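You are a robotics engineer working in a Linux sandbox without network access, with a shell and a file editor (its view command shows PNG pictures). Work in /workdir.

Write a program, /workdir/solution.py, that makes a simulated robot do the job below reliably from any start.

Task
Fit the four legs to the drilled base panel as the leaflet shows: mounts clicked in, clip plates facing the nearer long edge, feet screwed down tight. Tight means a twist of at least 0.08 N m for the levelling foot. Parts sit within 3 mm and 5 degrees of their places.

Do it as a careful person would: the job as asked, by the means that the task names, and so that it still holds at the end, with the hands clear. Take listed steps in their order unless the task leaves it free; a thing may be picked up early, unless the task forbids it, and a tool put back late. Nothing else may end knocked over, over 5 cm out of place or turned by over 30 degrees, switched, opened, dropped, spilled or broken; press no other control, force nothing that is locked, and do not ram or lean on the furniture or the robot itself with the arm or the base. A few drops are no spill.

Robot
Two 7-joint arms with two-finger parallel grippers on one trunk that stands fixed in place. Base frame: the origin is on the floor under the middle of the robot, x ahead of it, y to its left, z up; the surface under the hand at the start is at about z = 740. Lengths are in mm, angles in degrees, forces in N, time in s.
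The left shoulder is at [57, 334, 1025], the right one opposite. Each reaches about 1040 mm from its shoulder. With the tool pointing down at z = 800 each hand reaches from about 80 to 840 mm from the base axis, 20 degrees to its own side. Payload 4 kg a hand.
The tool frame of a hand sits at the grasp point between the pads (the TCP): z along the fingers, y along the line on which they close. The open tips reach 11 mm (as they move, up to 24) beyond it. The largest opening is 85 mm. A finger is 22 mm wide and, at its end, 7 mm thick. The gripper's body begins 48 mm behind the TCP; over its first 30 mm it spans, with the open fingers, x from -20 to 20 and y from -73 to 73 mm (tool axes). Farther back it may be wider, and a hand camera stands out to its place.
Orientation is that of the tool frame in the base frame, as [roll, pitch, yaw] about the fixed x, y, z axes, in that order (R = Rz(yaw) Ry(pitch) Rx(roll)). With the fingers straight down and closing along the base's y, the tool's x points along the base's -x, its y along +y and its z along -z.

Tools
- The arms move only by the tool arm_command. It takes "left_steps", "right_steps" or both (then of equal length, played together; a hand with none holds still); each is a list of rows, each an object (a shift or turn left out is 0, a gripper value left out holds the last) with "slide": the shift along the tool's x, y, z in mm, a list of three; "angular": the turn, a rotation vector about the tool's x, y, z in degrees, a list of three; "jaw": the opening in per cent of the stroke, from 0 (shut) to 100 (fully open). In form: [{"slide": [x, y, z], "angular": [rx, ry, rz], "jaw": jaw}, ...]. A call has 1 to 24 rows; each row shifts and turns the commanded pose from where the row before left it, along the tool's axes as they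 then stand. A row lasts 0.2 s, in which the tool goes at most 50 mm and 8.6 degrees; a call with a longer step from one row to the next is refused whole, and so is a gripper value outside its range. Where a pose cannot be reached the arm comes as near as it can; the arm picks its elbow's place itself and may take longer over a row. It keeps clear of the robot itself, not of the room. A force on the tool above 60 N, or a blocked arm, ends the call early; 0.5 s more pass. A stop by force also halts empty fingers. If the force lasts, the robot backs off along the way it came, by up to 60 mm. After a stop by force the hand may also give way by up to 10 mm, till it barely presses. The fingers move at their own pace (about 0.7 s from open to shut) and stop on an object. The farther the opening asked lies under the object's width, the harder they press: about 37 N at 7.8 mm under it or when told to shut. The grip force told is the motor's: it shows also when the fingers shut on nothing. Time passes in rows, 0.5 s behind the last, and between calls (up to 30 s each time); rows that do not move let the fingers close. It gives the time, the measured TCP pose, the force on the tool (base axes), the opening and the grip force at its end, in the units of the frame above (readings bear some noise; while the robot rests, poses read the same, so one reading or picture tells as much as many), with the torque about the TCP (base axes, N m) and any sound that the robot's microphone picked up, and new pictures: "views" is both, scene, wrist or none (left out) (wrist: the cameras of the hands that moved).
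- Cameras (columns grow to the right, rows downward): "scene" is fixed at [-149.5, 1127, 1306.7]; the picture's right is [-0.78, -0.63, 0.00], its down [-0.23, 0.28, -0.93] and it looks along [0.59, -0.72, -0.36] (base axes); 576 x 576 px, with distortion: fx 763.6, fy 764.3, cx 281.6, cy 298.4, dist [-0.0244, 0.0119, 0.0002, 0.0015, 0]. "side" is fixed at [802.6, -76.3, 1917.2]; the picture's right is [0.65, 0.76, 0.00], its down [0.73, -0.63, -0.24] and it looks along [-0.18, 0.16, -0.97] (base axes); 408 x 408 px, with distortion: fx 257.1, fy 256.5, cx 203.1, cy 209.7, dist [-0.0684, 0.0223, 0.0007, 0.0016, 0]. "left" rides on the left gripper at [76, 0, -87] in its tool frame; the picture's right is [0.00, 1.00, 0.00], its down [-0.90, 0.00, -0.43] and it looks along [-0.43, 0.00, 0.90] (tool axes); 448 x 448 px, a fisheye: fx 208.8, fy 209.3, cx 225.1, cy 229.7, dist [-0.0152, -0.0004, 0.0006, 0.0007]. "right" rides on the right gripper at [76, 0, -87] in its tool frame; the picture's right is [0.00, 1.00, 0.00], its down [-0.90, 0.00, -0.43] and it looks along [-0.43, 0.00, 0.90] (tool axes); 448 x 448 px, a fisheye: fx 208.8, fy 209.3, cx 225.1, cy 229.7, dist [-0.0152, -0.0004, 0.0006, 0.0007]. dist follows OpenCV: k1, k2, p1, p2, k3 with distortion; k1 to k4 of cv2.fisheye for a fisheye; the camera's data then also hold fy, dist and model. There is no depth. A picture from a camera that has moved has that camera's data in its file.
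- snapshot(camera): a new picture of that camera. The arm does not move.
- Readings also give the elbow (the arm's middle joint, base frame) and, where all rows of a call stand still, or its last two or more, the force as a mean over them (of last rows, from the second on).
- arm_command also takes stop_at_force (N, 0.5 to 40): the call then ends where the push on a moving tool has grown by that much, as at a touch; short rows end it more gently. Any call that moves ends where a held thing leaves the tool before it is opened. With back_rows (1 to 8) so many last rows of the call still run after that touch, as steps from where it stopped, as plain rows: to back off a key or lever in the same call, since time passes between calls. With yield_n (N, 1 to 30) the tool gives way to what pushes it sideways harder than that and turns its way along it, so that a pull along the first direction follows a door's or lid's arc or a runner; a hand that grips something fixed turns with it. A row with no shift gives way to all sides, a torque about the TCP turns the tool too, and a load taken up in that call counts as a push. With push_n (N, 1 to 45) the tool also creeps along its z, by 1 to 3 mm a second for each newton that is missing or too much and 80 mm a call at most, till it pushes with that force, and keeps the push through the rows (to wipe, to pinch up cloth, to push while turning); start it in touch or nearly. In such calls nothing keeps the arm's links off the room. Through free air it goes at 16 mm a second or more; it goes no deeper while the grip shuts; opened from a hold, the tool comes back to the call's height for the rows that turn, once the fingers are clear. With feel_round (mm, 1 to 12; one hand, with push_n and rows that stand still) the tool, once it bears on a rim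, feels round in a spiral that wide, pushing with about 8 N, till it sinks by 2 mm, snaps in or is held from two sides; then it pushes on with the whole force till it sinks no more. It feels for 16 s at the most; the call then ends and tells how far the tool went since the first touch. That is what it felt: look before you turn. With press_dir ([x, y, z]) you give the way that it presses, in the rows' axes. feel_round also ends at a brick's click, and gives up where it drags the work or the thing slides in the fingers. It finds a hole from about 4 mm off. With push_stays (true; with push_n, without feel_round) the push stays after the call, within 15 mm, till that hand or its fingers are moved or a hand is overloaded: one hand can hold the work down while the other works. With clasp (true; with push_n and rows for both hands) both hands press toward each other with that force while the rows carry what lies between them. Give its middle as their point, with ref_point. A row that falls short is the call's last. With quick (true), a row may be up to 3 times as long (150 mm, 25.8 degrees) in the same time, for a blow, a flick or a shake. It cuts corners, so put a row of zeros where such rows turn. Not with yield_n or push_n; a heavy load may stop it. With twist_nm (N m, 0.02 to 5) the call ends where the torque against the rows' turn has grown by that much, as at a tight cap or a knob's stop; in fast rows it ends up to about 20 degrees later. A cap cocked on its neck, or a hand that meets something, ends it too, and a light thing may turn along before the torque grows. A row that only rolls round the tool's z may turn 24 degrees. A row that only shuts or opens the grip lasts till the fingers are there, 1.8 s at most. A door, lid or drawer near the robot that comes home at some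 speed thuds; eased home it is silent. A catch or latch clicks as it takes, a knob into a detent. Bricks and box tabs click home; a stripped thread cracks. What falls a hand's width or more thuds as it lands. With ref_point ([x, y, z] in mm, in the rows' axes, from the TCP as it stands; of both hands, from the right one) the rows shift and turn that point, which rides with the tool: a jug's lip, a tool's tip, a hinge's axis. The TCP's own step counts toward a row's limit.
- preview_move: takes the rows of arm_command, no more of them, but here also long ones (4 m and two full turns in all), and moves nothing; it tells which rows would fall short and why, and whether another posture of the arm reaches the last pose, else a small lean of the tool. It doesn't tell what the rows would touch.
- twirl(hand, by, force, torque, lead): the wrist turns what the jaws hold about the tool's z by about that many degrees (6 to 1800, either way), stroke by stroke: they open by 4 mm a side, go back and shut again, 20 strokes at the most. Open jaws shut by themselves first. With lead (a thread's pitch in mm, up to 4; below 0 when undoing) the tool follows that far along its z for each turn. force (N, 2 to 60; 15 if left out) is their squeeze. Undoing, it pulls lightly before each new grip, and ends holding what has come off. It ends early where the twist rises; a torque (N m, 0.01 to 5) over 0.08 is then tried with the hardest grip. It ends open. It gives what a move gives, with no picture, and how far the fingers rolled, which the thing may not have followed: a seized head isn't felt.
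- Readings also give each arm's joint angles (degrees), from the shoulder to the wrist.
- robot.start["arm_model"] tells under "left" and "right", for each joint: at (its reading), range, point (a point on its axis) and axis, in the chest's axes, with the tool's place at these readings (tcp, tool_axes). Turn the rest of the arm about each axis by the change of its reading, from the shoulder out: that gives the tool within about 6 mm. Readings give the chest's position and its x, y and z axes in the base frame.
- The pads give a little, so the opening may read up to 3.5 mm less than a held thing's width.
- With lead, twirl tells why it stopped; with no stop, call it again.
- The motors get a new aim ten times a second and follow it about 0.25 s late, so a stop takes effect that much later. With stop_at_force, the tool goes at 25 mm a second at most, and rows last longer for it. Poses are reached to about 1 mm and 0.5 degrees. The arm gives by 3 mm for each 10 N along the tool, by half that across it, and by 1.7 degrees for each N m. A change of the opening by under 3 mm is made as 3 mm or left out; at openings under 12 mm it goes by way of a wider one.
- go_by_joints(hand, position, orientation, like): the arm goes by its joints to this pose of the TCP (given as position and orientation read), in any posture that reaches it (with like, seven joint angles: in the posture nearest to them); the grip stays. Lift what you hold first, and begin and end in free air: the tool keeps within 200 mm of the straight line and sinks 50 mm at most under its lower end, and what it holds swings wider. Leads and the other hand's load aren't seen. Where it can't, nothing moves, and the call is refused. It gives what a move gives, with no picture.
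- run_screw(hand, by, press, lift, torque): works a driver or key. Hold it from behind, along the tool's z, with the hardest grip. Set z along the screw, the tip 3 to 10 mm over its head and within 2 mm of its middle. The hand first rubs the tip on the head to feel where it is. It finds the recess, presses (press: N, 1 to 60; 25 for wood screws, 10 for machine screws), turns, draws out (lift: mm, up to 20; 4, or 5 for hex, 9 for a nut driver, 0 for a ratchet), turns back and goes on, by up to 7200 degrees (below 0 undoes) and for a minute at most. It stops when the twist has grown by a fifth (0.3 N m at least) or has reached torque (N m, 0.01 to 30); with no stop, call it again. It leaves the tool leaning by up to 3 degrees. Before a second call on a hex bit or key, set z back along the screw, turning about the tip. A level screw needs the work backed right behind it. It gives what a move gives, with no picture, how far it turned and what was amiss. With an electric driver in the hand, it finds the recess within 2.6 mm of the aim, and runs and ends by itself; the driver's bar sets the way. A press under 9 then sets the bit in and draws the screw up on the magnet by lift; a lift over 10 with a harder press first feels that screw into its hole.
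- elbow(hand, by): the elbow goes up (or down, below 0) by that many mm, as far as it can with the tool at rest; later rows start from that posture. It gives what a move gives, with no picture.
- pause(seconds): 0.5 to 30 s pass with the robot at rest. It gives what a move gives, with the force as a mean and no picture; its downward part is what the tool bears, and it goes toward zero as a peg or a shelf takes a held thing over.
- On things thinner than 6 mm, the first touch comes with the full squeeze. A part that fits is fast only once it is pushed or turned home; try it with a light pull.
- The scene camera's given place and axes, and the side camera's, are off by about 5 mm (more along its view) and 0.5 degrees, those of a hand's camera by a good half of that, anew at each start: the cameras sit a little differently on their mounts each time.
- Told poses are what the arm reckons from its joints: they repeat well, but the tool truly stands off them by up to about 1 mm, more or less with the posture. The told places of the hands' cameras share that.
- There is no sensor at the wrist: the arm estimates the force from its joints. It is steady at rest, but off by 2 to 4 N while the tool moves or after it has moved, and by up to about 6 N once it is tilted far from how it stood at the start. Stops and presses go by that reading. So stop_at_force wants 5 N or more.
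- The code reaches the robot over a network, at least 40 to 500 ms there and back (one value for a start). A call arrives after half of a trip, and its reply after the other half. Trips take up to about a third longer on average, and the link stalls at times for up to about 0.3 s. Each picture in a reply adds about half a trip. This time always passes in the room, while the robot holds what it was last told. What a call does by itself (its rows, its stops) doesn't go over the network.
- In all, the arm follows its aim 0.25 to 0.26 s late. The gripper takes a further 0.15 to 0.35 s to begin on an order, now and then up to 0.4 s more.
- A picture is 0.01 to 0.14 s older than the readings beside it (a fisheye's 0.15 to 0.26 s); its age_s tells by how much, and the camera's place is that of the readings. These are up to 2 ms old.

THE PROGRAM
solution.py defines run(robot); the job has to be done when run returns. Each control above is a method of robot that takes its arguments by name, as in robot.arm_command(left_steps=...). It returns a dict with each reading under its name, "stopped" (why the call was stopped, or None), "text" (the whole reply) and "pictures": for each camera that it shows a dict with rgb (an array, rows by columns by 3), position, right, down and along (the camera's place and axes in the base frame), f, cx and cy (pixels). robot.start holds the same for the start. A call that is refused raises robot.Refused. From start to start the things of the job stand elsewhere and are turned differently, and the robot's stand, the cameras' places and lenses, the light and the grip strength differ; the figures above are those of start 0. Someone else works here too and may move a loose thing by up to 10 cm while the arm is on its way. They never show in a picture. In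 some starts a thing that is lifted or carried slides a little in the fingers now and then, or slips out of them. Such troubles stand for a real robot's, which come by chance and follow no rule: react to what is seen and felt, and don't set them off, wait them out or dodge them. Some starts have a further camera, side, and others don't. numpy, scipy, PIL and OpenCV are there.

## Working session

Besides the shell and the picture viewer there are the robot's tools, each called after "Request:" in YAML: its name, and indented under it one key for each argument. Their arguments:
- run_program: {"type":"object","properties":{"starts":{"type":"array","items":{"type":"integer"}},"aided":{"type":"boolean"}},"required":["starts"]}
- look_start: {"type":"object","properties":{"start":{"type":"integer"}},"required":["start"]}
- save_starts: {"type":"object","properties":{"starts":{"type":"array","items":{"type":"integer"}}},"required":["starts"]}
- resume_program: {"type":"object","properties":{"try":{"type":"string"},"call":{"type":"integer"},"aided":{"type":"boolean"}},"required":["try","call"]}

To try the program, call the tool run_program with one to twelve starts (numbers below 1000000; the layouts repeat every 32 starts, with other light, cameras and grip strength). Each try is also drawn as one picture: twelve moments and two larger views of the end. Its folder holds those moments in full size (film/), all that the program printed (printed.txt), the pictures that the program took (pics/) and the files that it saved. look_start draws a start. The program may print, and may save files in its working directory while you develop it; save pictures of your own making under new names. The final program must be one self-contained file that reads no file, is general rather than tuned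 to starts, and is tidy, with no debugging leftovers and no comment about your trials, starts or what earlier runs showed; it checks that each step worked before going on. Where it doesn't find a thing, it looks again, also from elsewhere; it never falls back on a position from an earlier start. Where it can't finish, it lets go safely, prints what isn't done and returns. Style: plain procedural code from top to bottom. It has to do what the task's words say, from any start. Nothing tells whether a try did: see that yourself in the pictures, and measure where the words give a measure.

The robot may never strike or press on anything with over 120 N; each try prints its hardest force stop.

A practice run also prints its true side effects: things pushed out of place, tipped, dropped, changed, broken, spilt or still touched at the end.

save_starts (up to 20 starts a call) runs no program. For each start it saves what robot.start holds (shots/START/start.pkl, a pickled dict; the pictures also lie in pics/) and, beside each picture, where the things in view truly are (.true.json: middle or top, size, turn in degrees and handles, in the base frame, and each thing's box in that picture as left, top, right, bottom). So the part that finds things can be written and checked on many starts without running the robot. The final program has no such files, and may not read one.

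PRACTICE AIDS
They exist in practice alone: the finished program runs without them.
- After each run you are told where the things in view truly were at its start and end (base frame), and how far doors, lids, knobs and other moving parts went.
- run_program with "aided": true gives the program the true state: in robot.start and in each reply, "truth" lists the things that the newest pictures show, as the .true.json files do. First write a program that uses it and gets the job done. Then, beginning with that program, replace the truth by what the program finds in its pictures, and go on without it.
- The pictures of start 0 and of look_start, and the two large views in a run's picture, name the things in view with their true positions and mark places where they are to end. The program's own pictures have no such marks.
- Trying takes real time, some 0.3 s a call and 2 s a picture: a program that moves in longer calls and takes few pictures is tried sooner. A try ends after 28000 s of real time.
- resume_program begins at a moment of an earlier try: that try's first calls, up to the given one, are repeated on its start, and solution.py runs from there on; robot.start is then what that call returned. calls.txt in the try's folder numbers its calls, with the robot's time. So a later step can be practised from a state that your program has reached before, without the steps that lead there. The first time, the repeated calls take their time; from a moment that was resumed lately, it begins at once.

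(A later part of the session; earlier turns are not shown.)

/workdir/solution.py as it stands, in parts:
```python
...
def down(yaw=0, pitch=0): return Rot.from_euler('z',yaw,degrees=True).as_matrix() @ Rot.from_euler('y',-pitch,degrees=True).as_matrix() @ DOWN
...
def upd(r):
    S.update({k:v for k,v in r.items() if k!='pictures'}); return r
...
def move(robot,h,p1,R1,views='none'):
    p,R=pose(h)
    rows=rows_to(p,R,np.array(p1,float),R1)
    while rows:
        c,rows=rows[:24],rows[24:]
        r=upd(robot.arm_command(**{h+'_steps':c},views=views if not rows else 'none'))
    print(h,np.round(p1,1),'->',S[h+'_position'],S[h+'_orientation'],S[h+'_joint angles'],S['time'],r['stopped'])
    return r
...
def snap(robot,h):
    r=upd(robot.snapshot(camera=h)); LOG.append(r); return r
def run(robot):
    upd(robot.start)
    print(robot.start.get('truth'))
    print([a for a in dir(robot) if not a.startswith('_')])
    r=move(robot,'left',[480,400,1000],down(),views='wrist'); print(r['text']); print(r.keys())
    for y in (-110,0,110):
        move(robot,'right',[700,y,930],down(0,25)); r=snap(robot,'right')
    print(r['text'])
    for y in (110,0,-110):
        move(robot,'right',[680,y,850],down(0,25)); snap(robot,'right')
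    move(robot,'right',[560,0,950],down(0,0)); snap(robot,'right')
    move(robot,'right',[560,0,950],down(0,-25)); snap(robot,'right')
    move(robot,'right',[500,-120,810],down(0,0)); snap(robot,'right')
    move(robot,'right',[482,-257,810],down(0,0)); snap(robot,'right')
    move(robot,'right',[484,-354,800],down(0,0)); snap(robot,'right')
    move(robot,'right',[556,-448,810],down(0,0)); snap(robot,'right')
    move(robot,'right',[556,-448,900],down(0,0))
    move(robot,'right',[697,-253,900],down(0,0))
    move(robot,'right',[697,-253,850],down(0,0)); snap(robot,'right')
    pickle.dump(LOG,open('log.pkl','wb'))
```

```bash
cd /workdir; cat > mont.py <<'EOF'
import sys
from PIL import Image, ImageDraw
def mont(files,out,cols=3,size=None,crop=None):
    ims=[Image.open(f).convert('RGB') for f in files]
    if crop: ims=[i.crop(crop) for i in ims]
    if size: ims=[i.resize((size,int(size*i.size[1]/i.size[0])),Image.LANCZOS) for i in ims]
    w=max(i.size[0] for i in ims);h=max(i.size[1] for i in ims)
    W=Image.new('RGB',(w*cols,h*((len(ims)+cols-1)//cols)))
    for k,(i,f) in enumerate(zip(ims,files)):
        ImageDraw.Draw(i).text((3,3),f.split('/')[-1],fill=(255,255,0))
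        W.paste(i,((k%cols)*w,(k//cols)*h))
    W.save(out)
if __name__=='__main__':
    import argparse
    a=argparse.ArgumentParser();a.add_argument('files',nargs='+');a.add_argument('-o',default='v/a.png');a.add_argument('-c',type=int,default=3);a.add_argument('-s',type=int);a.add_argument('-x')
    a=a.parse_args(); mont(a.files,a.o,a.c,a.s,tuple(map(int,a.x.split(','))) if a.x else None)
EOF
P=runs/003_start0/pics; python3 mont.py $P/003_right.png $P/008_right.png $P/010_right.png $P/015_right.png -c 2 -s 800 -x 40,60,408,380; python3 mont.py $P/017_right.png $P/022_right.png $P/024_right.png $P/027_right.png $P/029_right.png $P/034_right.png -c 3 -s 600 -o v/b.png
```

```text
(no output)
```

View /workdir/v/a.png

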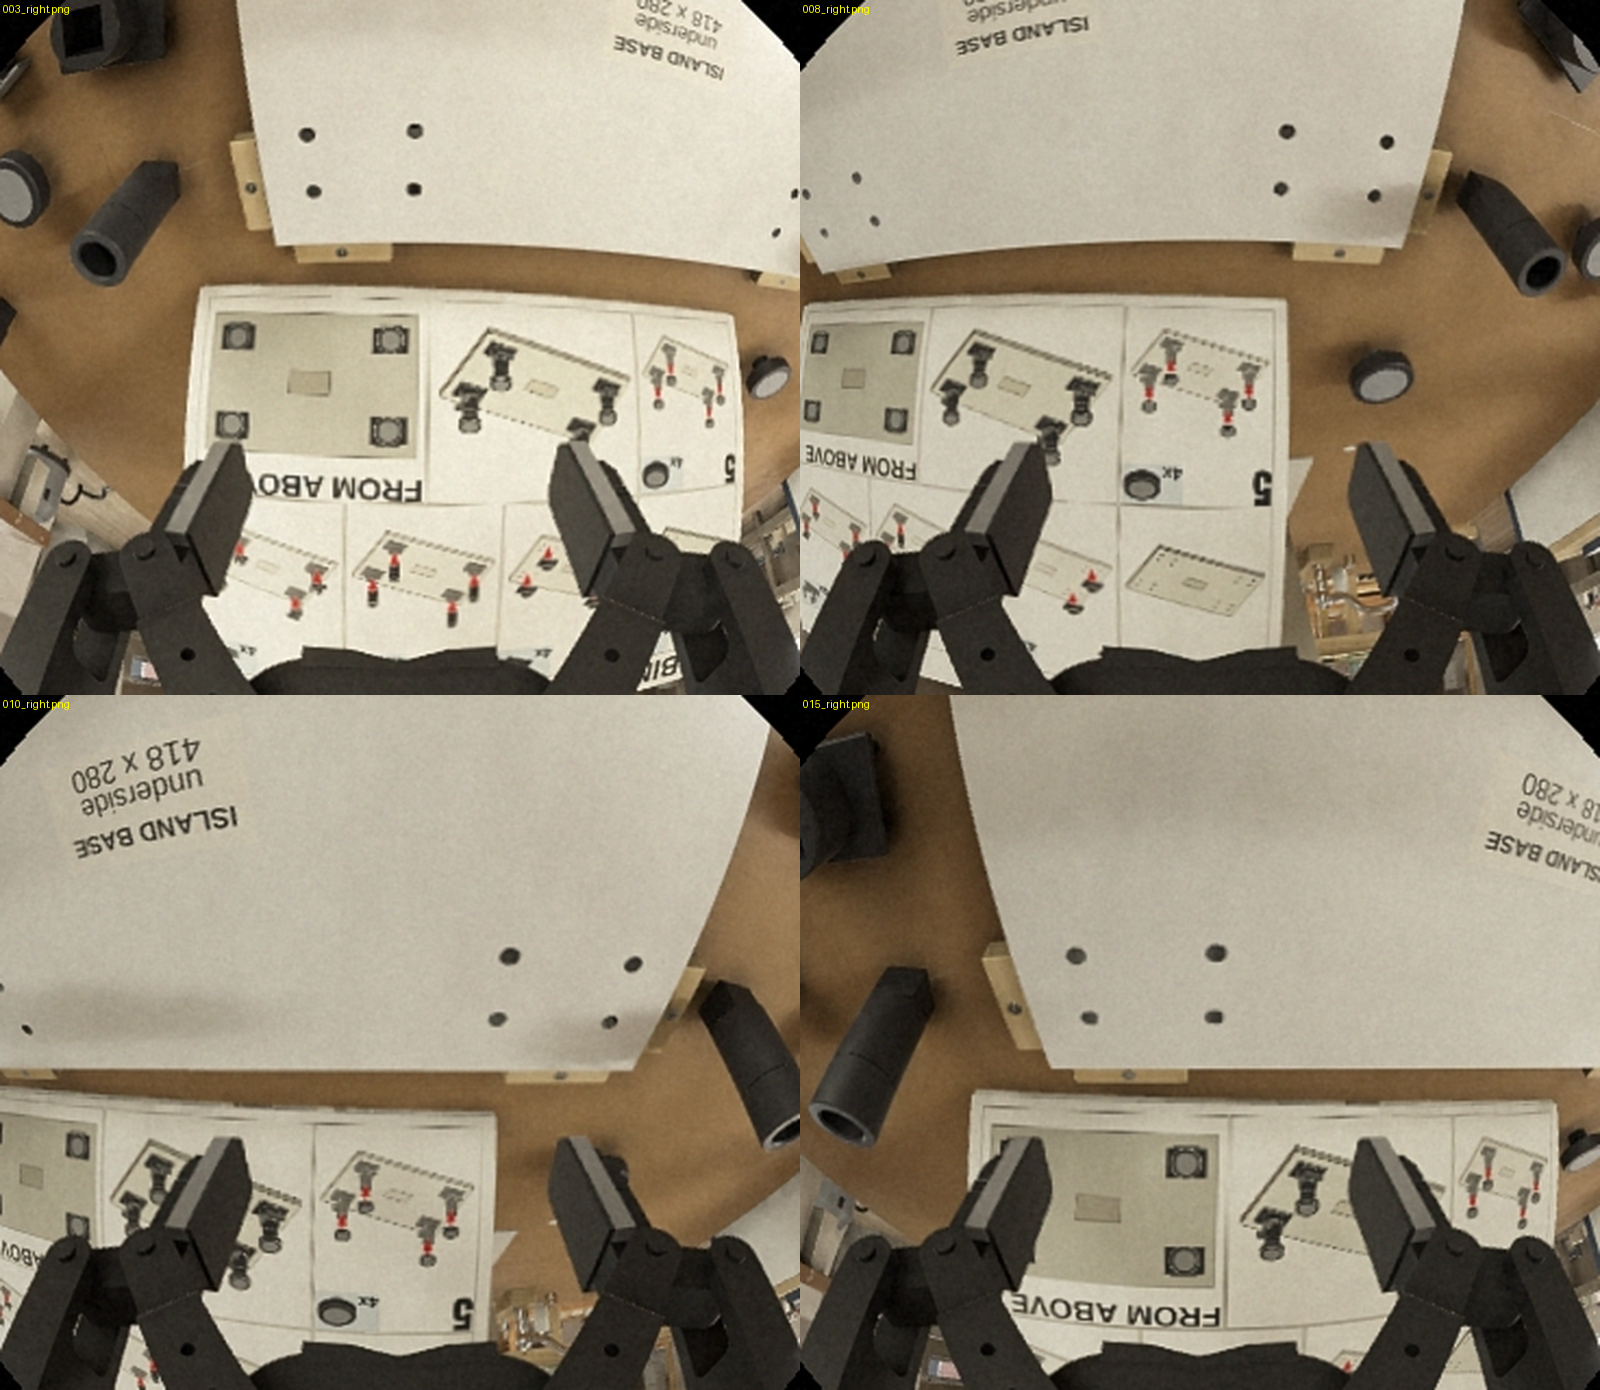

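View /workdir/v/b.png

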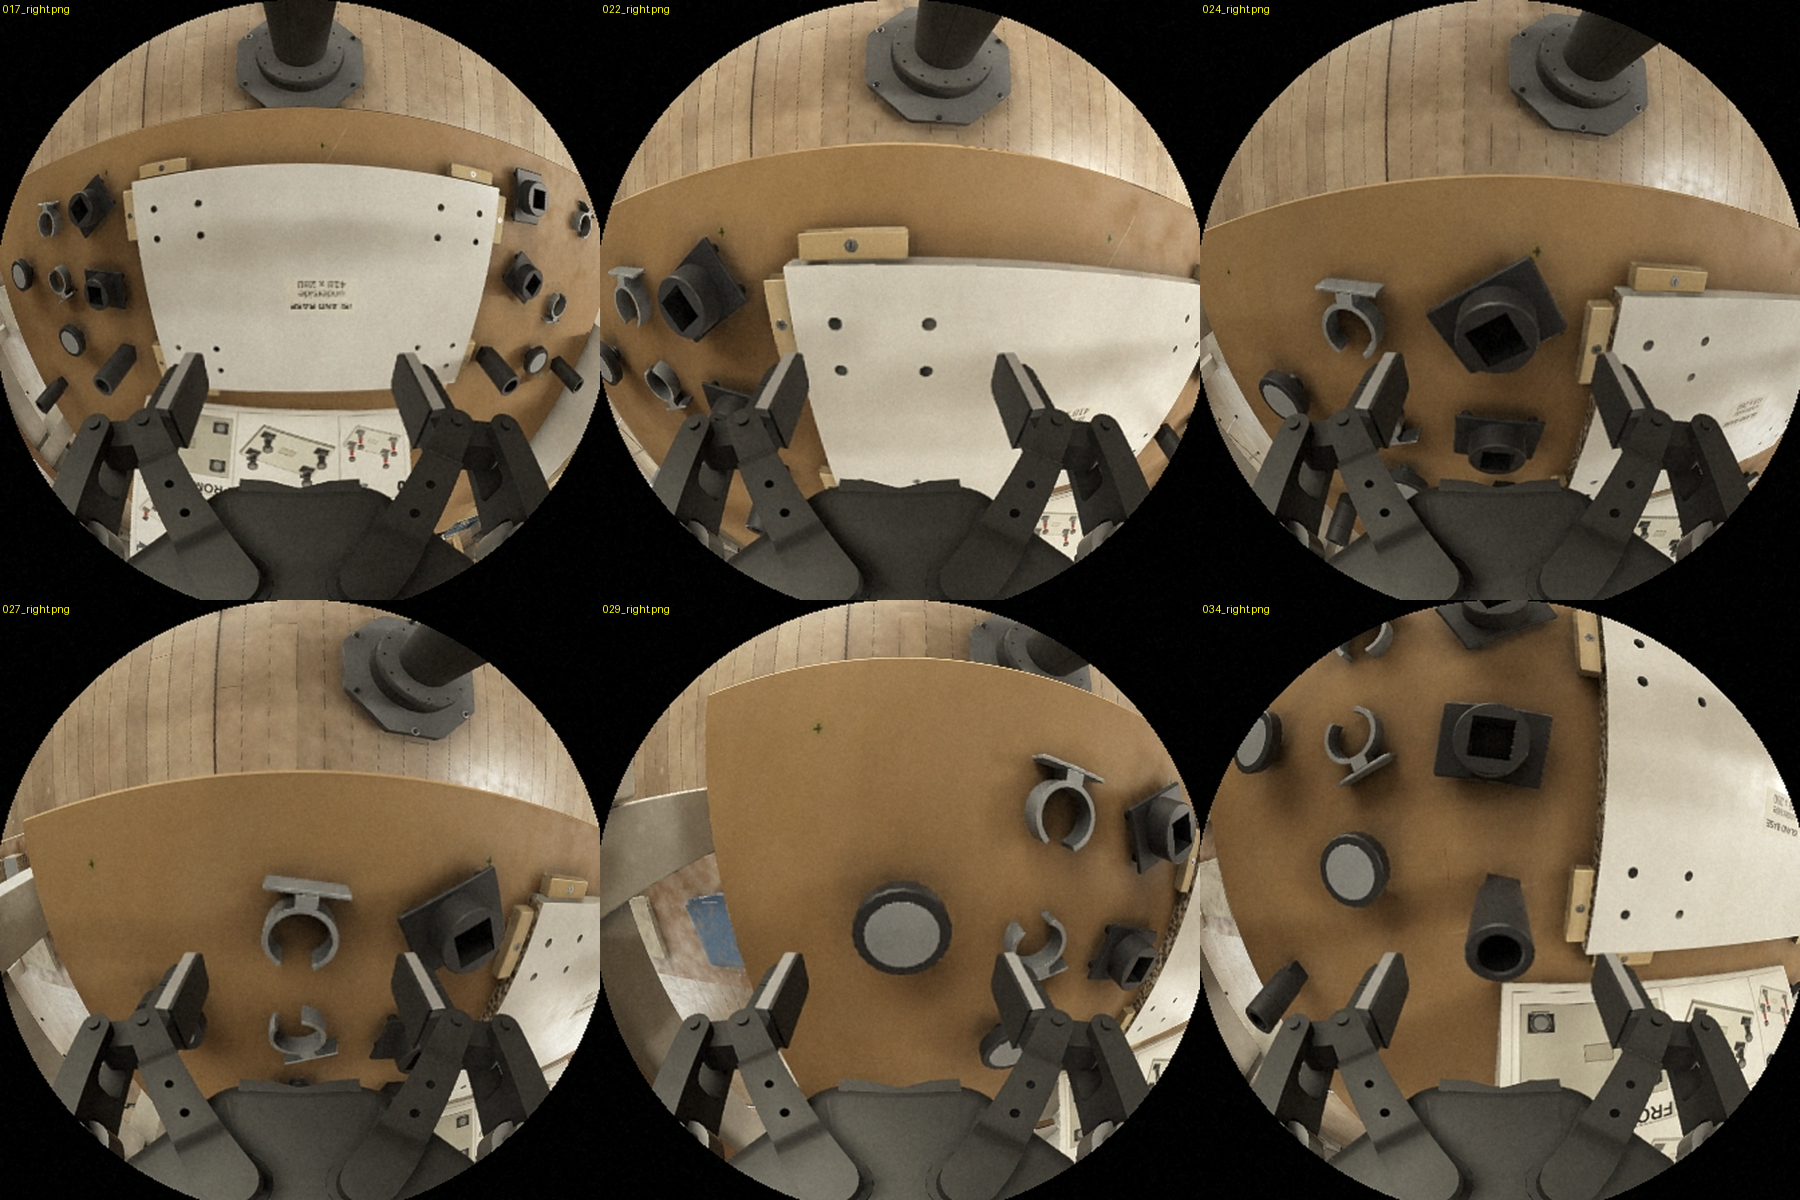

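```bash
cd /workdir; cat > cam.py <<'EOF'
import numpy as np, json, cv2
from PIL import Image
def load(path):
    c=json.load(open(path[:-4]+'.json')); c={k:(np.array(v) if isinstance(v,list) else v) for k,v in c.items()}
    c['rgb']=np.array(Image.open(path).convert('RGB')); return c
def axes(c):
    M=np.array([c['right'],c['down'],c['along']],float); U,_,V=np.linalg.svd(M); return U@V
def proj(c,P):
    q=(np.asarray(P,float)-c['position'])@axes(c).T
    k=c['dist']
    if c['model']=='fisheye':
        r=np.hypot(q[...,0],q[...,1])+1e-12; t=np.arctan2(r,q[...,2]); t2=t*t
        s=t*(1+t2*(k[0]+t2*(k[1]+t2*(k[2]+t2*k[3]))))/r
        x,y=q[...,0]*s,q[...,1]*s
    else:
        a,b=q[...,0]/q[...,2],q[...,1]/q[...,2]; r2=a*a+b*b; s=1+r2*(k[0]+r2*(k[1]+r2*k[4]))
        x=a*s+2*k[2]*a*b+k[3]*(r2+2*a*a); y=b*s+k[2]*(r2+2*b*b)+2*k[3]*a*b
    return np.stack([c['cx']+c['f']*x,c['cy']+c['fy']*y],-1)
def ray(c,uv):
    uv=np.asarray(uv,float); x=(uv[...,0]-c['cx'])/c['f']; y=(uv[...,1]-c['cy'])/c['fy']; k=c['dist']
    if c['model']=='fisheye':
        d=np.hypot(x,y)+1e-12; t=d.copy()
        for _ in range(8):
            t2=t*t; t=d/(1+t2*(k[0]+t2*(k[1]+t2*(k[2]+t2*k[3]))))
        q=np.stack([np.sin(t)*x/d,np.sin(t)*y/d,np.cos(t)],-1)
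    else:
        a,b=x.copy(),y.copy()
        for _ in range(10):
            r2=a*a+b*b; s=1+r2*(k[0]+r2*(k[1]+r2*k[4]))
            a,b=(x-2*k[2]*a*b-k[3]*(r2+2*a*a))/s,(y-k[2]*(r2+2*b*b)-2*k[3]*a*b)/s
        q=np.stack([a,b,np.ones_like(a)],-1); q/=np.linalg.norm(q,axis=-1,keepdims=True)
    return q@axes(c)
def onz(c,uv,z):
    d=ray(c,uv); return c['position']+d*((z-c['position'][2])/d[...,2])[...,None]
def tri(obs):
    A=np.zeros((3,3));b=np.zeros(3)
    for c,uv in obs:
        d=ray(c,uv); M=np.eye(3)-np.outer(d,d); A+=M; b+=M@c['position']
    return np.linalg.solve(A,b)
def plane(c,o,u,v,w,h,res=0.25,interp=cv2.INTER_CUBIC):
    a,b=np.meshgrid(np.arange(int(w/res))*res,np.arange(int(h/res))*res)
    P=np.array(o,float)+a[...,None]*np.array(u,float)+b[...,None]*np.array(v,float)
    m=proj(c,P).astype(np.float32); return cv2.remap(c['rgb'],m[...,0],m[...,1],interp)
EOF
python3 -c "
from cam import *
s=load('shots/0/pics/000_scene.png')
print(onz(s,[216,314],742),onz(s,[342,265],742))
a=onz(s,[216,314],742)
d=ray(s,[151,169]); print(s['position']+d*(a[1]-s['position'][1])/d[1])
for f in ['017','022']:
  c=load(f'runs/003_start0/pics/{f}_right.png')
  g=cv2.cvtColor(c['rgb'],cv2.COLOR_RGB2GRAY)
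  b=cv2.morphologyEx(g,cv2.MORPH_BLACKHAT,np.ones((15,15),np.uint8))
  n,l,st,ce=cv2.connectedComponentsWithStats((b>60).astype(np.uint8))
  for i in range(1,n):
    if 8<st[i,4]<120 and st[i,4]>0.6*st[i,2]*st[i,3] and abs(st[i,2]-st[i,3])<4: print(f,ce[i].round(1),st[i,4],onz(c,ce[i],758).round(1))
"

```

```text
[817.41771516 138.45043802 742.        ] [ 797.67801503 -261.86034626  742.        ]
[ 981.58307809  138.45043802 1005.47504351]
017 [119.9 125.4] 11 [ 455.  -147.3  758. ]
017 [382.5 130.8] 47 [445.6 249.5 758. ]
017 [147.5 151.5] 23 [ 498.3 -106.7  758. ]
017 [114.4 155.8] 20 [ 498.2 -160.4  758. ]
017 [328.8 154.6] 23 [500.  147.2 758. ]
017 [357.6 159.1] 17 [500.3 200.6 758. ]
017 [149.4 175.2] 26 [ 532.1 -106.9  758. ]
017 [326.2 177.1] 21 [533.7 146.6 758. ]
017 [116.9 178. ] 20 [ 531.9 -160.6  758. ]
017 [354.7 180.2] 16 [533.9 200.1 758. ]
017 [239.5 228.7] 13 [616.   19.9 758. ]
017 [244.7 228.2] 11 [615.2  27.7 758. ]
017 [256.9 228.6] 17 [616.  46. 758.]
017 [337.5 257.7] 10 [674.4 199.7 758. ]
017 [132.7 259.1] 9 [ 672.6 -161.4  758. ]
017 [161.2 260.4] 14 [ 673.2 -107.9  758. ]
017 [311.3 259.1] 12 [674.1 145.7 758. ]
017 [147.1 271.1] 117 [ 697.  -138.9  758. ]
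017 [300.1 270.6] 102 [697.4 129.1 758. ]
017 [164.4 276.2] 12 [ 706.8 -108.   758. ]
017 [381.1 288.1] 50 [771.5 362.9 758. ]
017 [164.7 319.1] 74 [ 825.7 -130.3  758. ]
017 [268.8 333.5] 16 [876.5  95.2 758. ]
017 [293.8 338.4] 14 [908.3 162.1 758. ]
017 [262.4 342.4] 15 [913.1  84.9 758. ]
017 [161.9 347.5] 77 [ 947.6 -164.2  758. ]
017 [228.4 354.2] 115 [965.1   4.6 758. ]
017 [125.9 360.9] 19 [1070.6 -315.2  758. ]
017 [137.6 382.4] 27 [1260.6 -339.9  758. ]
017 [ 64.1 390.7] 10 [ 2119.4 -1376.6   758. ]
022 [208.5  21.8] 10 [ 336.1 -132.9  758. ]
022 [186.5 184.4] 39 [ 455.2 -147.8  758. ]
022 [ 21.7 210.8] 45 [ 467.2 -338.5  758. ]
022 [438.  237.5] 12 [500.1 147.2 758. ]
022 [175.  241.2] 81 [ 499.1 -159.8  758. ]
022 [245.2 241.5] 87 [ 499.2 -106.1  758. ]
022 [134.9 242.2] 31 [ 500.5 -194.3  758. ]
022 [147.  271.2] 118 [ 529.2 -189.1  758. ]
022 [300.1 270.5] 105 [528.4 -56.2 758. ]
022 [179.6 276.1] 56 [ 533.  -159.9  758. ]
022 [243.  276.8] 61 [ 533.1 -106.2  758. ]
022 [125.8 360.8] 19 [ 712.8 -273.6  758. ]
022 [344.7 365.2] 67 [757.   93.1 758. ]
022 [137.6 382.4] 25 [ 805.8 -284.4  758. ]
022 [ 63.9 390.8] 9 [1218.  -778.5  758. ]
022 [384.5 391. ] 13 [1233.3  545.8  758. ]
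```

```bash
cd /workdir; python3 - <<'EOF'
s=open('solution.py').read()
i=s.index('def run(robot)')
open('lib0.py','w').write(s[:i])
open('solution.py','w').write(s[:i]+'''def run(robot):
    upd(robot.start)
    r=move(robot,'left',[480,450,1050],down())
    for y in (-200,-120,-40,60):
        move(robot,'right',[880,y,1020],down(0,35)); r=snap(robot,'right')
    for y in (60,-60,-170):
        move(robot,'right',[825,y,920],down(0,30)); snap(robot,'right')
    move(robot,'right',[700,-200,1000],down(0,0))
    move(robot,'right',[480,-200,900],down(0,0))
    # low side views
    move(robot,'right',[500,-255,810],down(0,25)); snap(robot,'right')
    move(robot,'right',[470,-255,810],down(0,45)); snap(robot,'right')
    move(robot,'right',[470,-350,800],down(0,45)); snap(robot,'right')
    move(robot,'right',[540,-448,800],down(0,45)); snap(robot,'right')
    move(robot,'right',[560,-448,800],down(0,30)); snap(robot,'right')
    move(robot,'right',[760,-480,850],down(0,40)); snap(robot,'right')
    move(robot,'right',[740,-480,830],down(0,50)); snap(robot,'right')
    move(robot,'right',[740,-480,900],down(0,40))
    move(robot,'right',[740,-253,900],down(0,0)); snap(robot,'right')
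    move(robot,'right',[760,-253,860],down(0,0)); snap(robot,'right')
    move(robot,'right',[660,-258,900],down(0,0))
    move(robot,'right',[650,-258,800],down(0,0)); snap(robot,'right')
    move(robot,'right',[650,-355,800],down(0,0)); snap(robot,'right')
    move(robot,'right',[550,-355,780],down(0,0)); snap(robot,'right')
''')
EOF
```

```text
(no output)
```

Request:
run_program:
  starts: [0]

```text
start 0: the program ran to its end; ended at 45 s after 43 calls; force stops 0; side effects: none; picture: runs/004_start0/film.png
truly, at the start (base frame, mm): leg tube middle [746.0, 508.0, 782.0], turned -77.0 degrees; kickboard clip middle [472.0, 449.0, 748.0], turned -113.0 degrees; leg tube middle [789.0, -480.0, 782.0], turned -68.0 degrees; kickboard clip middle [484.0, -354.0, 748.0], turned -98.0 degrees; leg tube middle [703.0, 283.0, 782.0], turned -8.0 degrees; kickboard clip middle [624.0, 424.0, 748.0], turned 88.0 degrees; leg tube middle [697.0, -253.0, 782.0], turned -13.0 degrees; kickboard clip middle [581.0, -355.0, 748.0], turned 111.0 degrees; leg mount middle [465.0, 292.0, 757.0], turned -177.0 degrees; levelling foot middle [716.0, 403.0, 755.0], turned 165.0 degrees; leg mount middle [482.0, -257.0, 757.0], turned -60.0 degrees; levelling foot middle [556.0, -448.0, 755.0], turned -114.0 degrees; leg mount middle [577.0, 311.0, 757.0], turned -119.0 degrees; levelling foot middle [866.0, 255.0, 755.0], turned -106.0 degrees; leg mount middle [592.0, -258.0, 757.0], turned 81.0 degrees; levelling foot middle [672.0, -357.0, 755.0], turned -117.0 degrees
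truly, at the end (base frame, mm): leg tube middle [746.0, 508.0, 782.0], turned -77.0 degrees; kickboard clip middle [472.0, 449.0, 748.0], turned -113.0 degrees; leg tube middle [789.0, -480.0, 782.0], turned -68.0 degrees; kickboard clip middle [484.0, -354.0, 748.0], turned -98.0 degrees; leg tube middle [703.0, 283.0, 782.0], turned -8.0 degrees; kickboard clip middle [624.0, 424.0, 748.0], turned 88.0 degrees; leg tube middle [697.0, -253.0, 782.0], turned -13.0 degrees; kickboard clip middle [581.0, -355.0, 748.0], turned 111.0 degrees; leg mount middle [465.0, 292.0, 757.0], turned -177.0 degrees; levelling foot middle [716.0, 403.0, 755.0], turned 165.0 degrees; leg mount middle [482.0, -257.0, 757.0], turned -60.0 degrees; levelling foot middle [556.0, -448.0, 755.0], turned -114.0 degrees; leg mount middle [577.0, 311.0, 757.0], turned -119.0 degrees; levelling foot middle [866.0, 255.0, 755.0], turned -106.0 degrees; leg mount middle [592.0, -258.0, 757.0], turned 81.0 degrees; levelling foot middle [672.0, -357.0, 755.0], turned -117.0 degrees
  60 1020] -> [876.0, -50.7, 1017.5] [179.6, 35.6, -179.7] [23.2, 70.6, -28.0, 1.1, 41.4, 75.4, 157.0] 7.8 None
right [825  60 920] -> [833.3, 38.1, 937.9] [-179.9, 31.7, 180.0] [30.7, 75.5, -22.2, 2.4, 38.6, 75.1, 147.9] 10.3 None
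right [825 -60 920] -> [825.8, -60.0, 919.6] [179.8, 29.8, 179.8] [16.7, 60.6, -23.5, 40.9, 38.8, 56.7, 141.2] 12.7 None
right [ 825 -170  920] -> [825.6, -170.2, 920.5] [-180.0, 30.0, -179.8] [4.6, 54.6, -25.3, 54.9, 38.2, 48.1, 145.9] 14.1 None
right [ 700 -200 1000] -> [699.8, -199.7, 999.2] [180.0, 0.4, -180.0] [4.8, 55.7, -29.5, 29.7, 24.3, 97.3, 161.0] 15.6 None
right [ 480 -200  900] -> [478.7, -199.6, 901.1] [179.9, -0.2, 179.9] [-6.3, 31.3, -34.6, 99.6, 20.7, 55.7, 143.6] 17.6 None
right [ 500 -255  810] -> [499.7, -255.5, 810.2] [179.9, 24.8, -179.9] [31.4, 31.8, 24.5, 130.6, 57.6, -8.8, 108.3] 19.9 None
right [ 470 -255  810] -> [482.0, -254.8, 810.0] [-179.4, 36.9, -179.7] [51.9, 42.5, 48.2, 144.8, 28.2, -37.3, 129.1] 21.5 None
right [ 470 -350  800] -> [482.1, -257.4, 810.3] [-179.8, 37.3, -179.9] [40.5, 37.7, 32.2, 145.0, 12.0, -35.1, 147.8] 23.8 None
right [ 540 -448  800] -> [539.2, -449.0, 799.5] [179.9, 44.9, 179.7] [-14.7, 43.3, 13.4, 137.5, 31.9, -49.3, 168.9] 26.2 None
right [ 560 -448  800] -> [559.3, -447.5, 799.5] [-179.9, 30.2, -179.7] [-15.3, 36.9, 5.2, 122.6, 56.5, -15.0, 140.2] 28.3 None
right [ 760 -480  850] -> [761.0, -480.6, 849.5] [180.0, 39.7, 179.9] [-36.8, 52.8, -35.5, 88.1, 68.4, 14.1, 139.9] 30.1 None
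right [ 740 -480  830] -> [740.5, -479.9, 830.4] [179.8, 50.3, -180.0] [-9.6, 49.0, 14.3, 102.8, 46.3, -30.8, 141.8] 31.7 None
right [ 740 -480  900] -> [739.7, -479.6, 899.8] [-179.9, 40.0, -179.9] [-44.1, 49.8, -47.2, 90.9, 69.6, 21.5, 141.4] 34.6 None
right [ 740 -253  900] -> [741.3, -253.1, 899.5] [-179.6, -0.2, 179.8] [-2.9, 67.8, -50.8, 28.6, 46.2, 93.3, 160.9] 36.5 None
right [ 760 -253  860] -> [759.9, -253.0, 860.8] [179.6, 0.0, 179.9] [-1.4, 72.5, -49.8, 23.5, 46.4, 91.6, 163.6] 38.2 None
right [ 660 -258  900] -> [659.3, -258.4, 900.4] [180.0, -0.1, -179.6] [-14.6, 57.5, -55.1, 60.8, 44.4, 80.9, 148.5] 39.7 None
right [ 650 -258  800] -> [650.7, -258.0, 799.8] [-179.8, -0.1, 179.8] [-15.2, 62.9, -51.0, 69.7, 48.2, 68.6, 143.4] 40.9 None
right [ 650 -355  800] -> [650.6, -353.7, 799.7] [179.8, 0.1, 180.0] [-25.6, 63.0, -52.4, 71.1, 49.2, 68.2, 151.9] 43.0 None
right [ 550 -355  780] -> [549.7, -355.6, 778.8] [179.7, 0.1, 180.0] [-32.6, 56.1, -51.3, 95.6, 51.9, 54.9, 141.5] 45.0 None
```

```bash
cd /workdir; cat runs/004_start0/printed.txt | head -8; P=runs/004_start0/pics; ls $P/*right.png; python3 - <<'EOF'
from cam import *
import glob
F=sorted(glob.glob('runs/004_start0/pics/*right.png'))[1:]
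o=np.array([975,160,1005.]);v=np.array([-175,0,-263.]);v/=np.linalg.norm(v)
ims=[plane(load(f),o,[0,-1,0],v,440,320,0.5) for f in [F[0],F[1],F[2],F[6]]]
Image.fromarray(np.vstack([np.hstack(ims[:2]),np.hstack(ims[2:])])).save('v/a.png')
from mont import mont
mont(F[7:],'v/b.png',4,480,(90,110,360,380))
EOF
```

```text
left [ 480  450 1050] -> [479.6, 450.9, 1050.7] [-179.8, 0.1, 179.9] [-56.8, 32.6, -69.1, 82.6, 30.1, 85.2, 168.6] 1.4 None
right [ 880 -200 1020] -> [880.0, -200.1, 1020.1] [179.6, 34.6, 179.8] [3.1, 57.4, -32.5, 33.6, 39.9, 60.8, 156.4] 4.1 None
right [ 880 -120 1020] -> [880.3, -120.8, 1020.7] [-179.6, 35.4, 179.9] [13.2, 61.6, -29.3, 23.2, 41.5, 65.9, 153.0] 5.2 None
right [ 880  -40 1020] -> [877.5, -59.8, 1018.1] [179.8, 35.3, -179.8] [22.6, 70.5, -28.3, 1.1, 41.4, 75.7, 157.6] 6.6 None
right [ 880   60 1020] -> [876.0, -50.7, 1017.5] [179.6, 35.6, -179.7] [23.2, 70.6, -28.0, 1.1, 41.4, 75.4, 157.0] 7.8 None
right [825  60 920] -> [833.3, 38.1, 937.9] [-179.9, 31.7, 180.0] [30.7, 75.5, -22.2, 2.4, 38.6, 75.1, 147.9] 10.3 None
right [825 -60 920] -> [825.8, -60.0, 919.6] [179.8, 29.8, 179.8] [16.7, 60.6, -23.5, 40.9, 38.8, 56.7, 141.2] 12.7 None
right [ 825 -170  920] -> [825.6, -170.2, 920.5] [-180.0, 30.0, -179.8] [4.6, 54.6, -25.3, 54.9, 38.2, 48.1, 145.9] 14.1 None
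runs/004_start0/pics/000_right.png
runs/004_start0/pics/003_right.png
runs/004_start0/pics/006_right.png
runs/004_start0/pics/008_right.png
runs/004_start0/pics/010_right.png
runs/004_start0/pics/013_right.png
runs/004_start0/pics/015_right.png
runs/004_start0/pics/017_right.png
runs/004_start0/pics/022_right.png
runs/004_start0/pics/025_right.png
runs/004_start0/pics/027_right.png
runs/004_start0/pics/029_right.png
runs/004_start0/pics/032_right.png
runs/004_start0/pics/034_right.png
runs/004_start0/pics/036_right.png
runs/004_start0/pics/040_right.png
runs/004_start0/pics/042_right.png
runs/004_start0/pics/046_right.png
runs/004_start0/pics/048_right.png
runs/004_start0/pics/051_right.png
```

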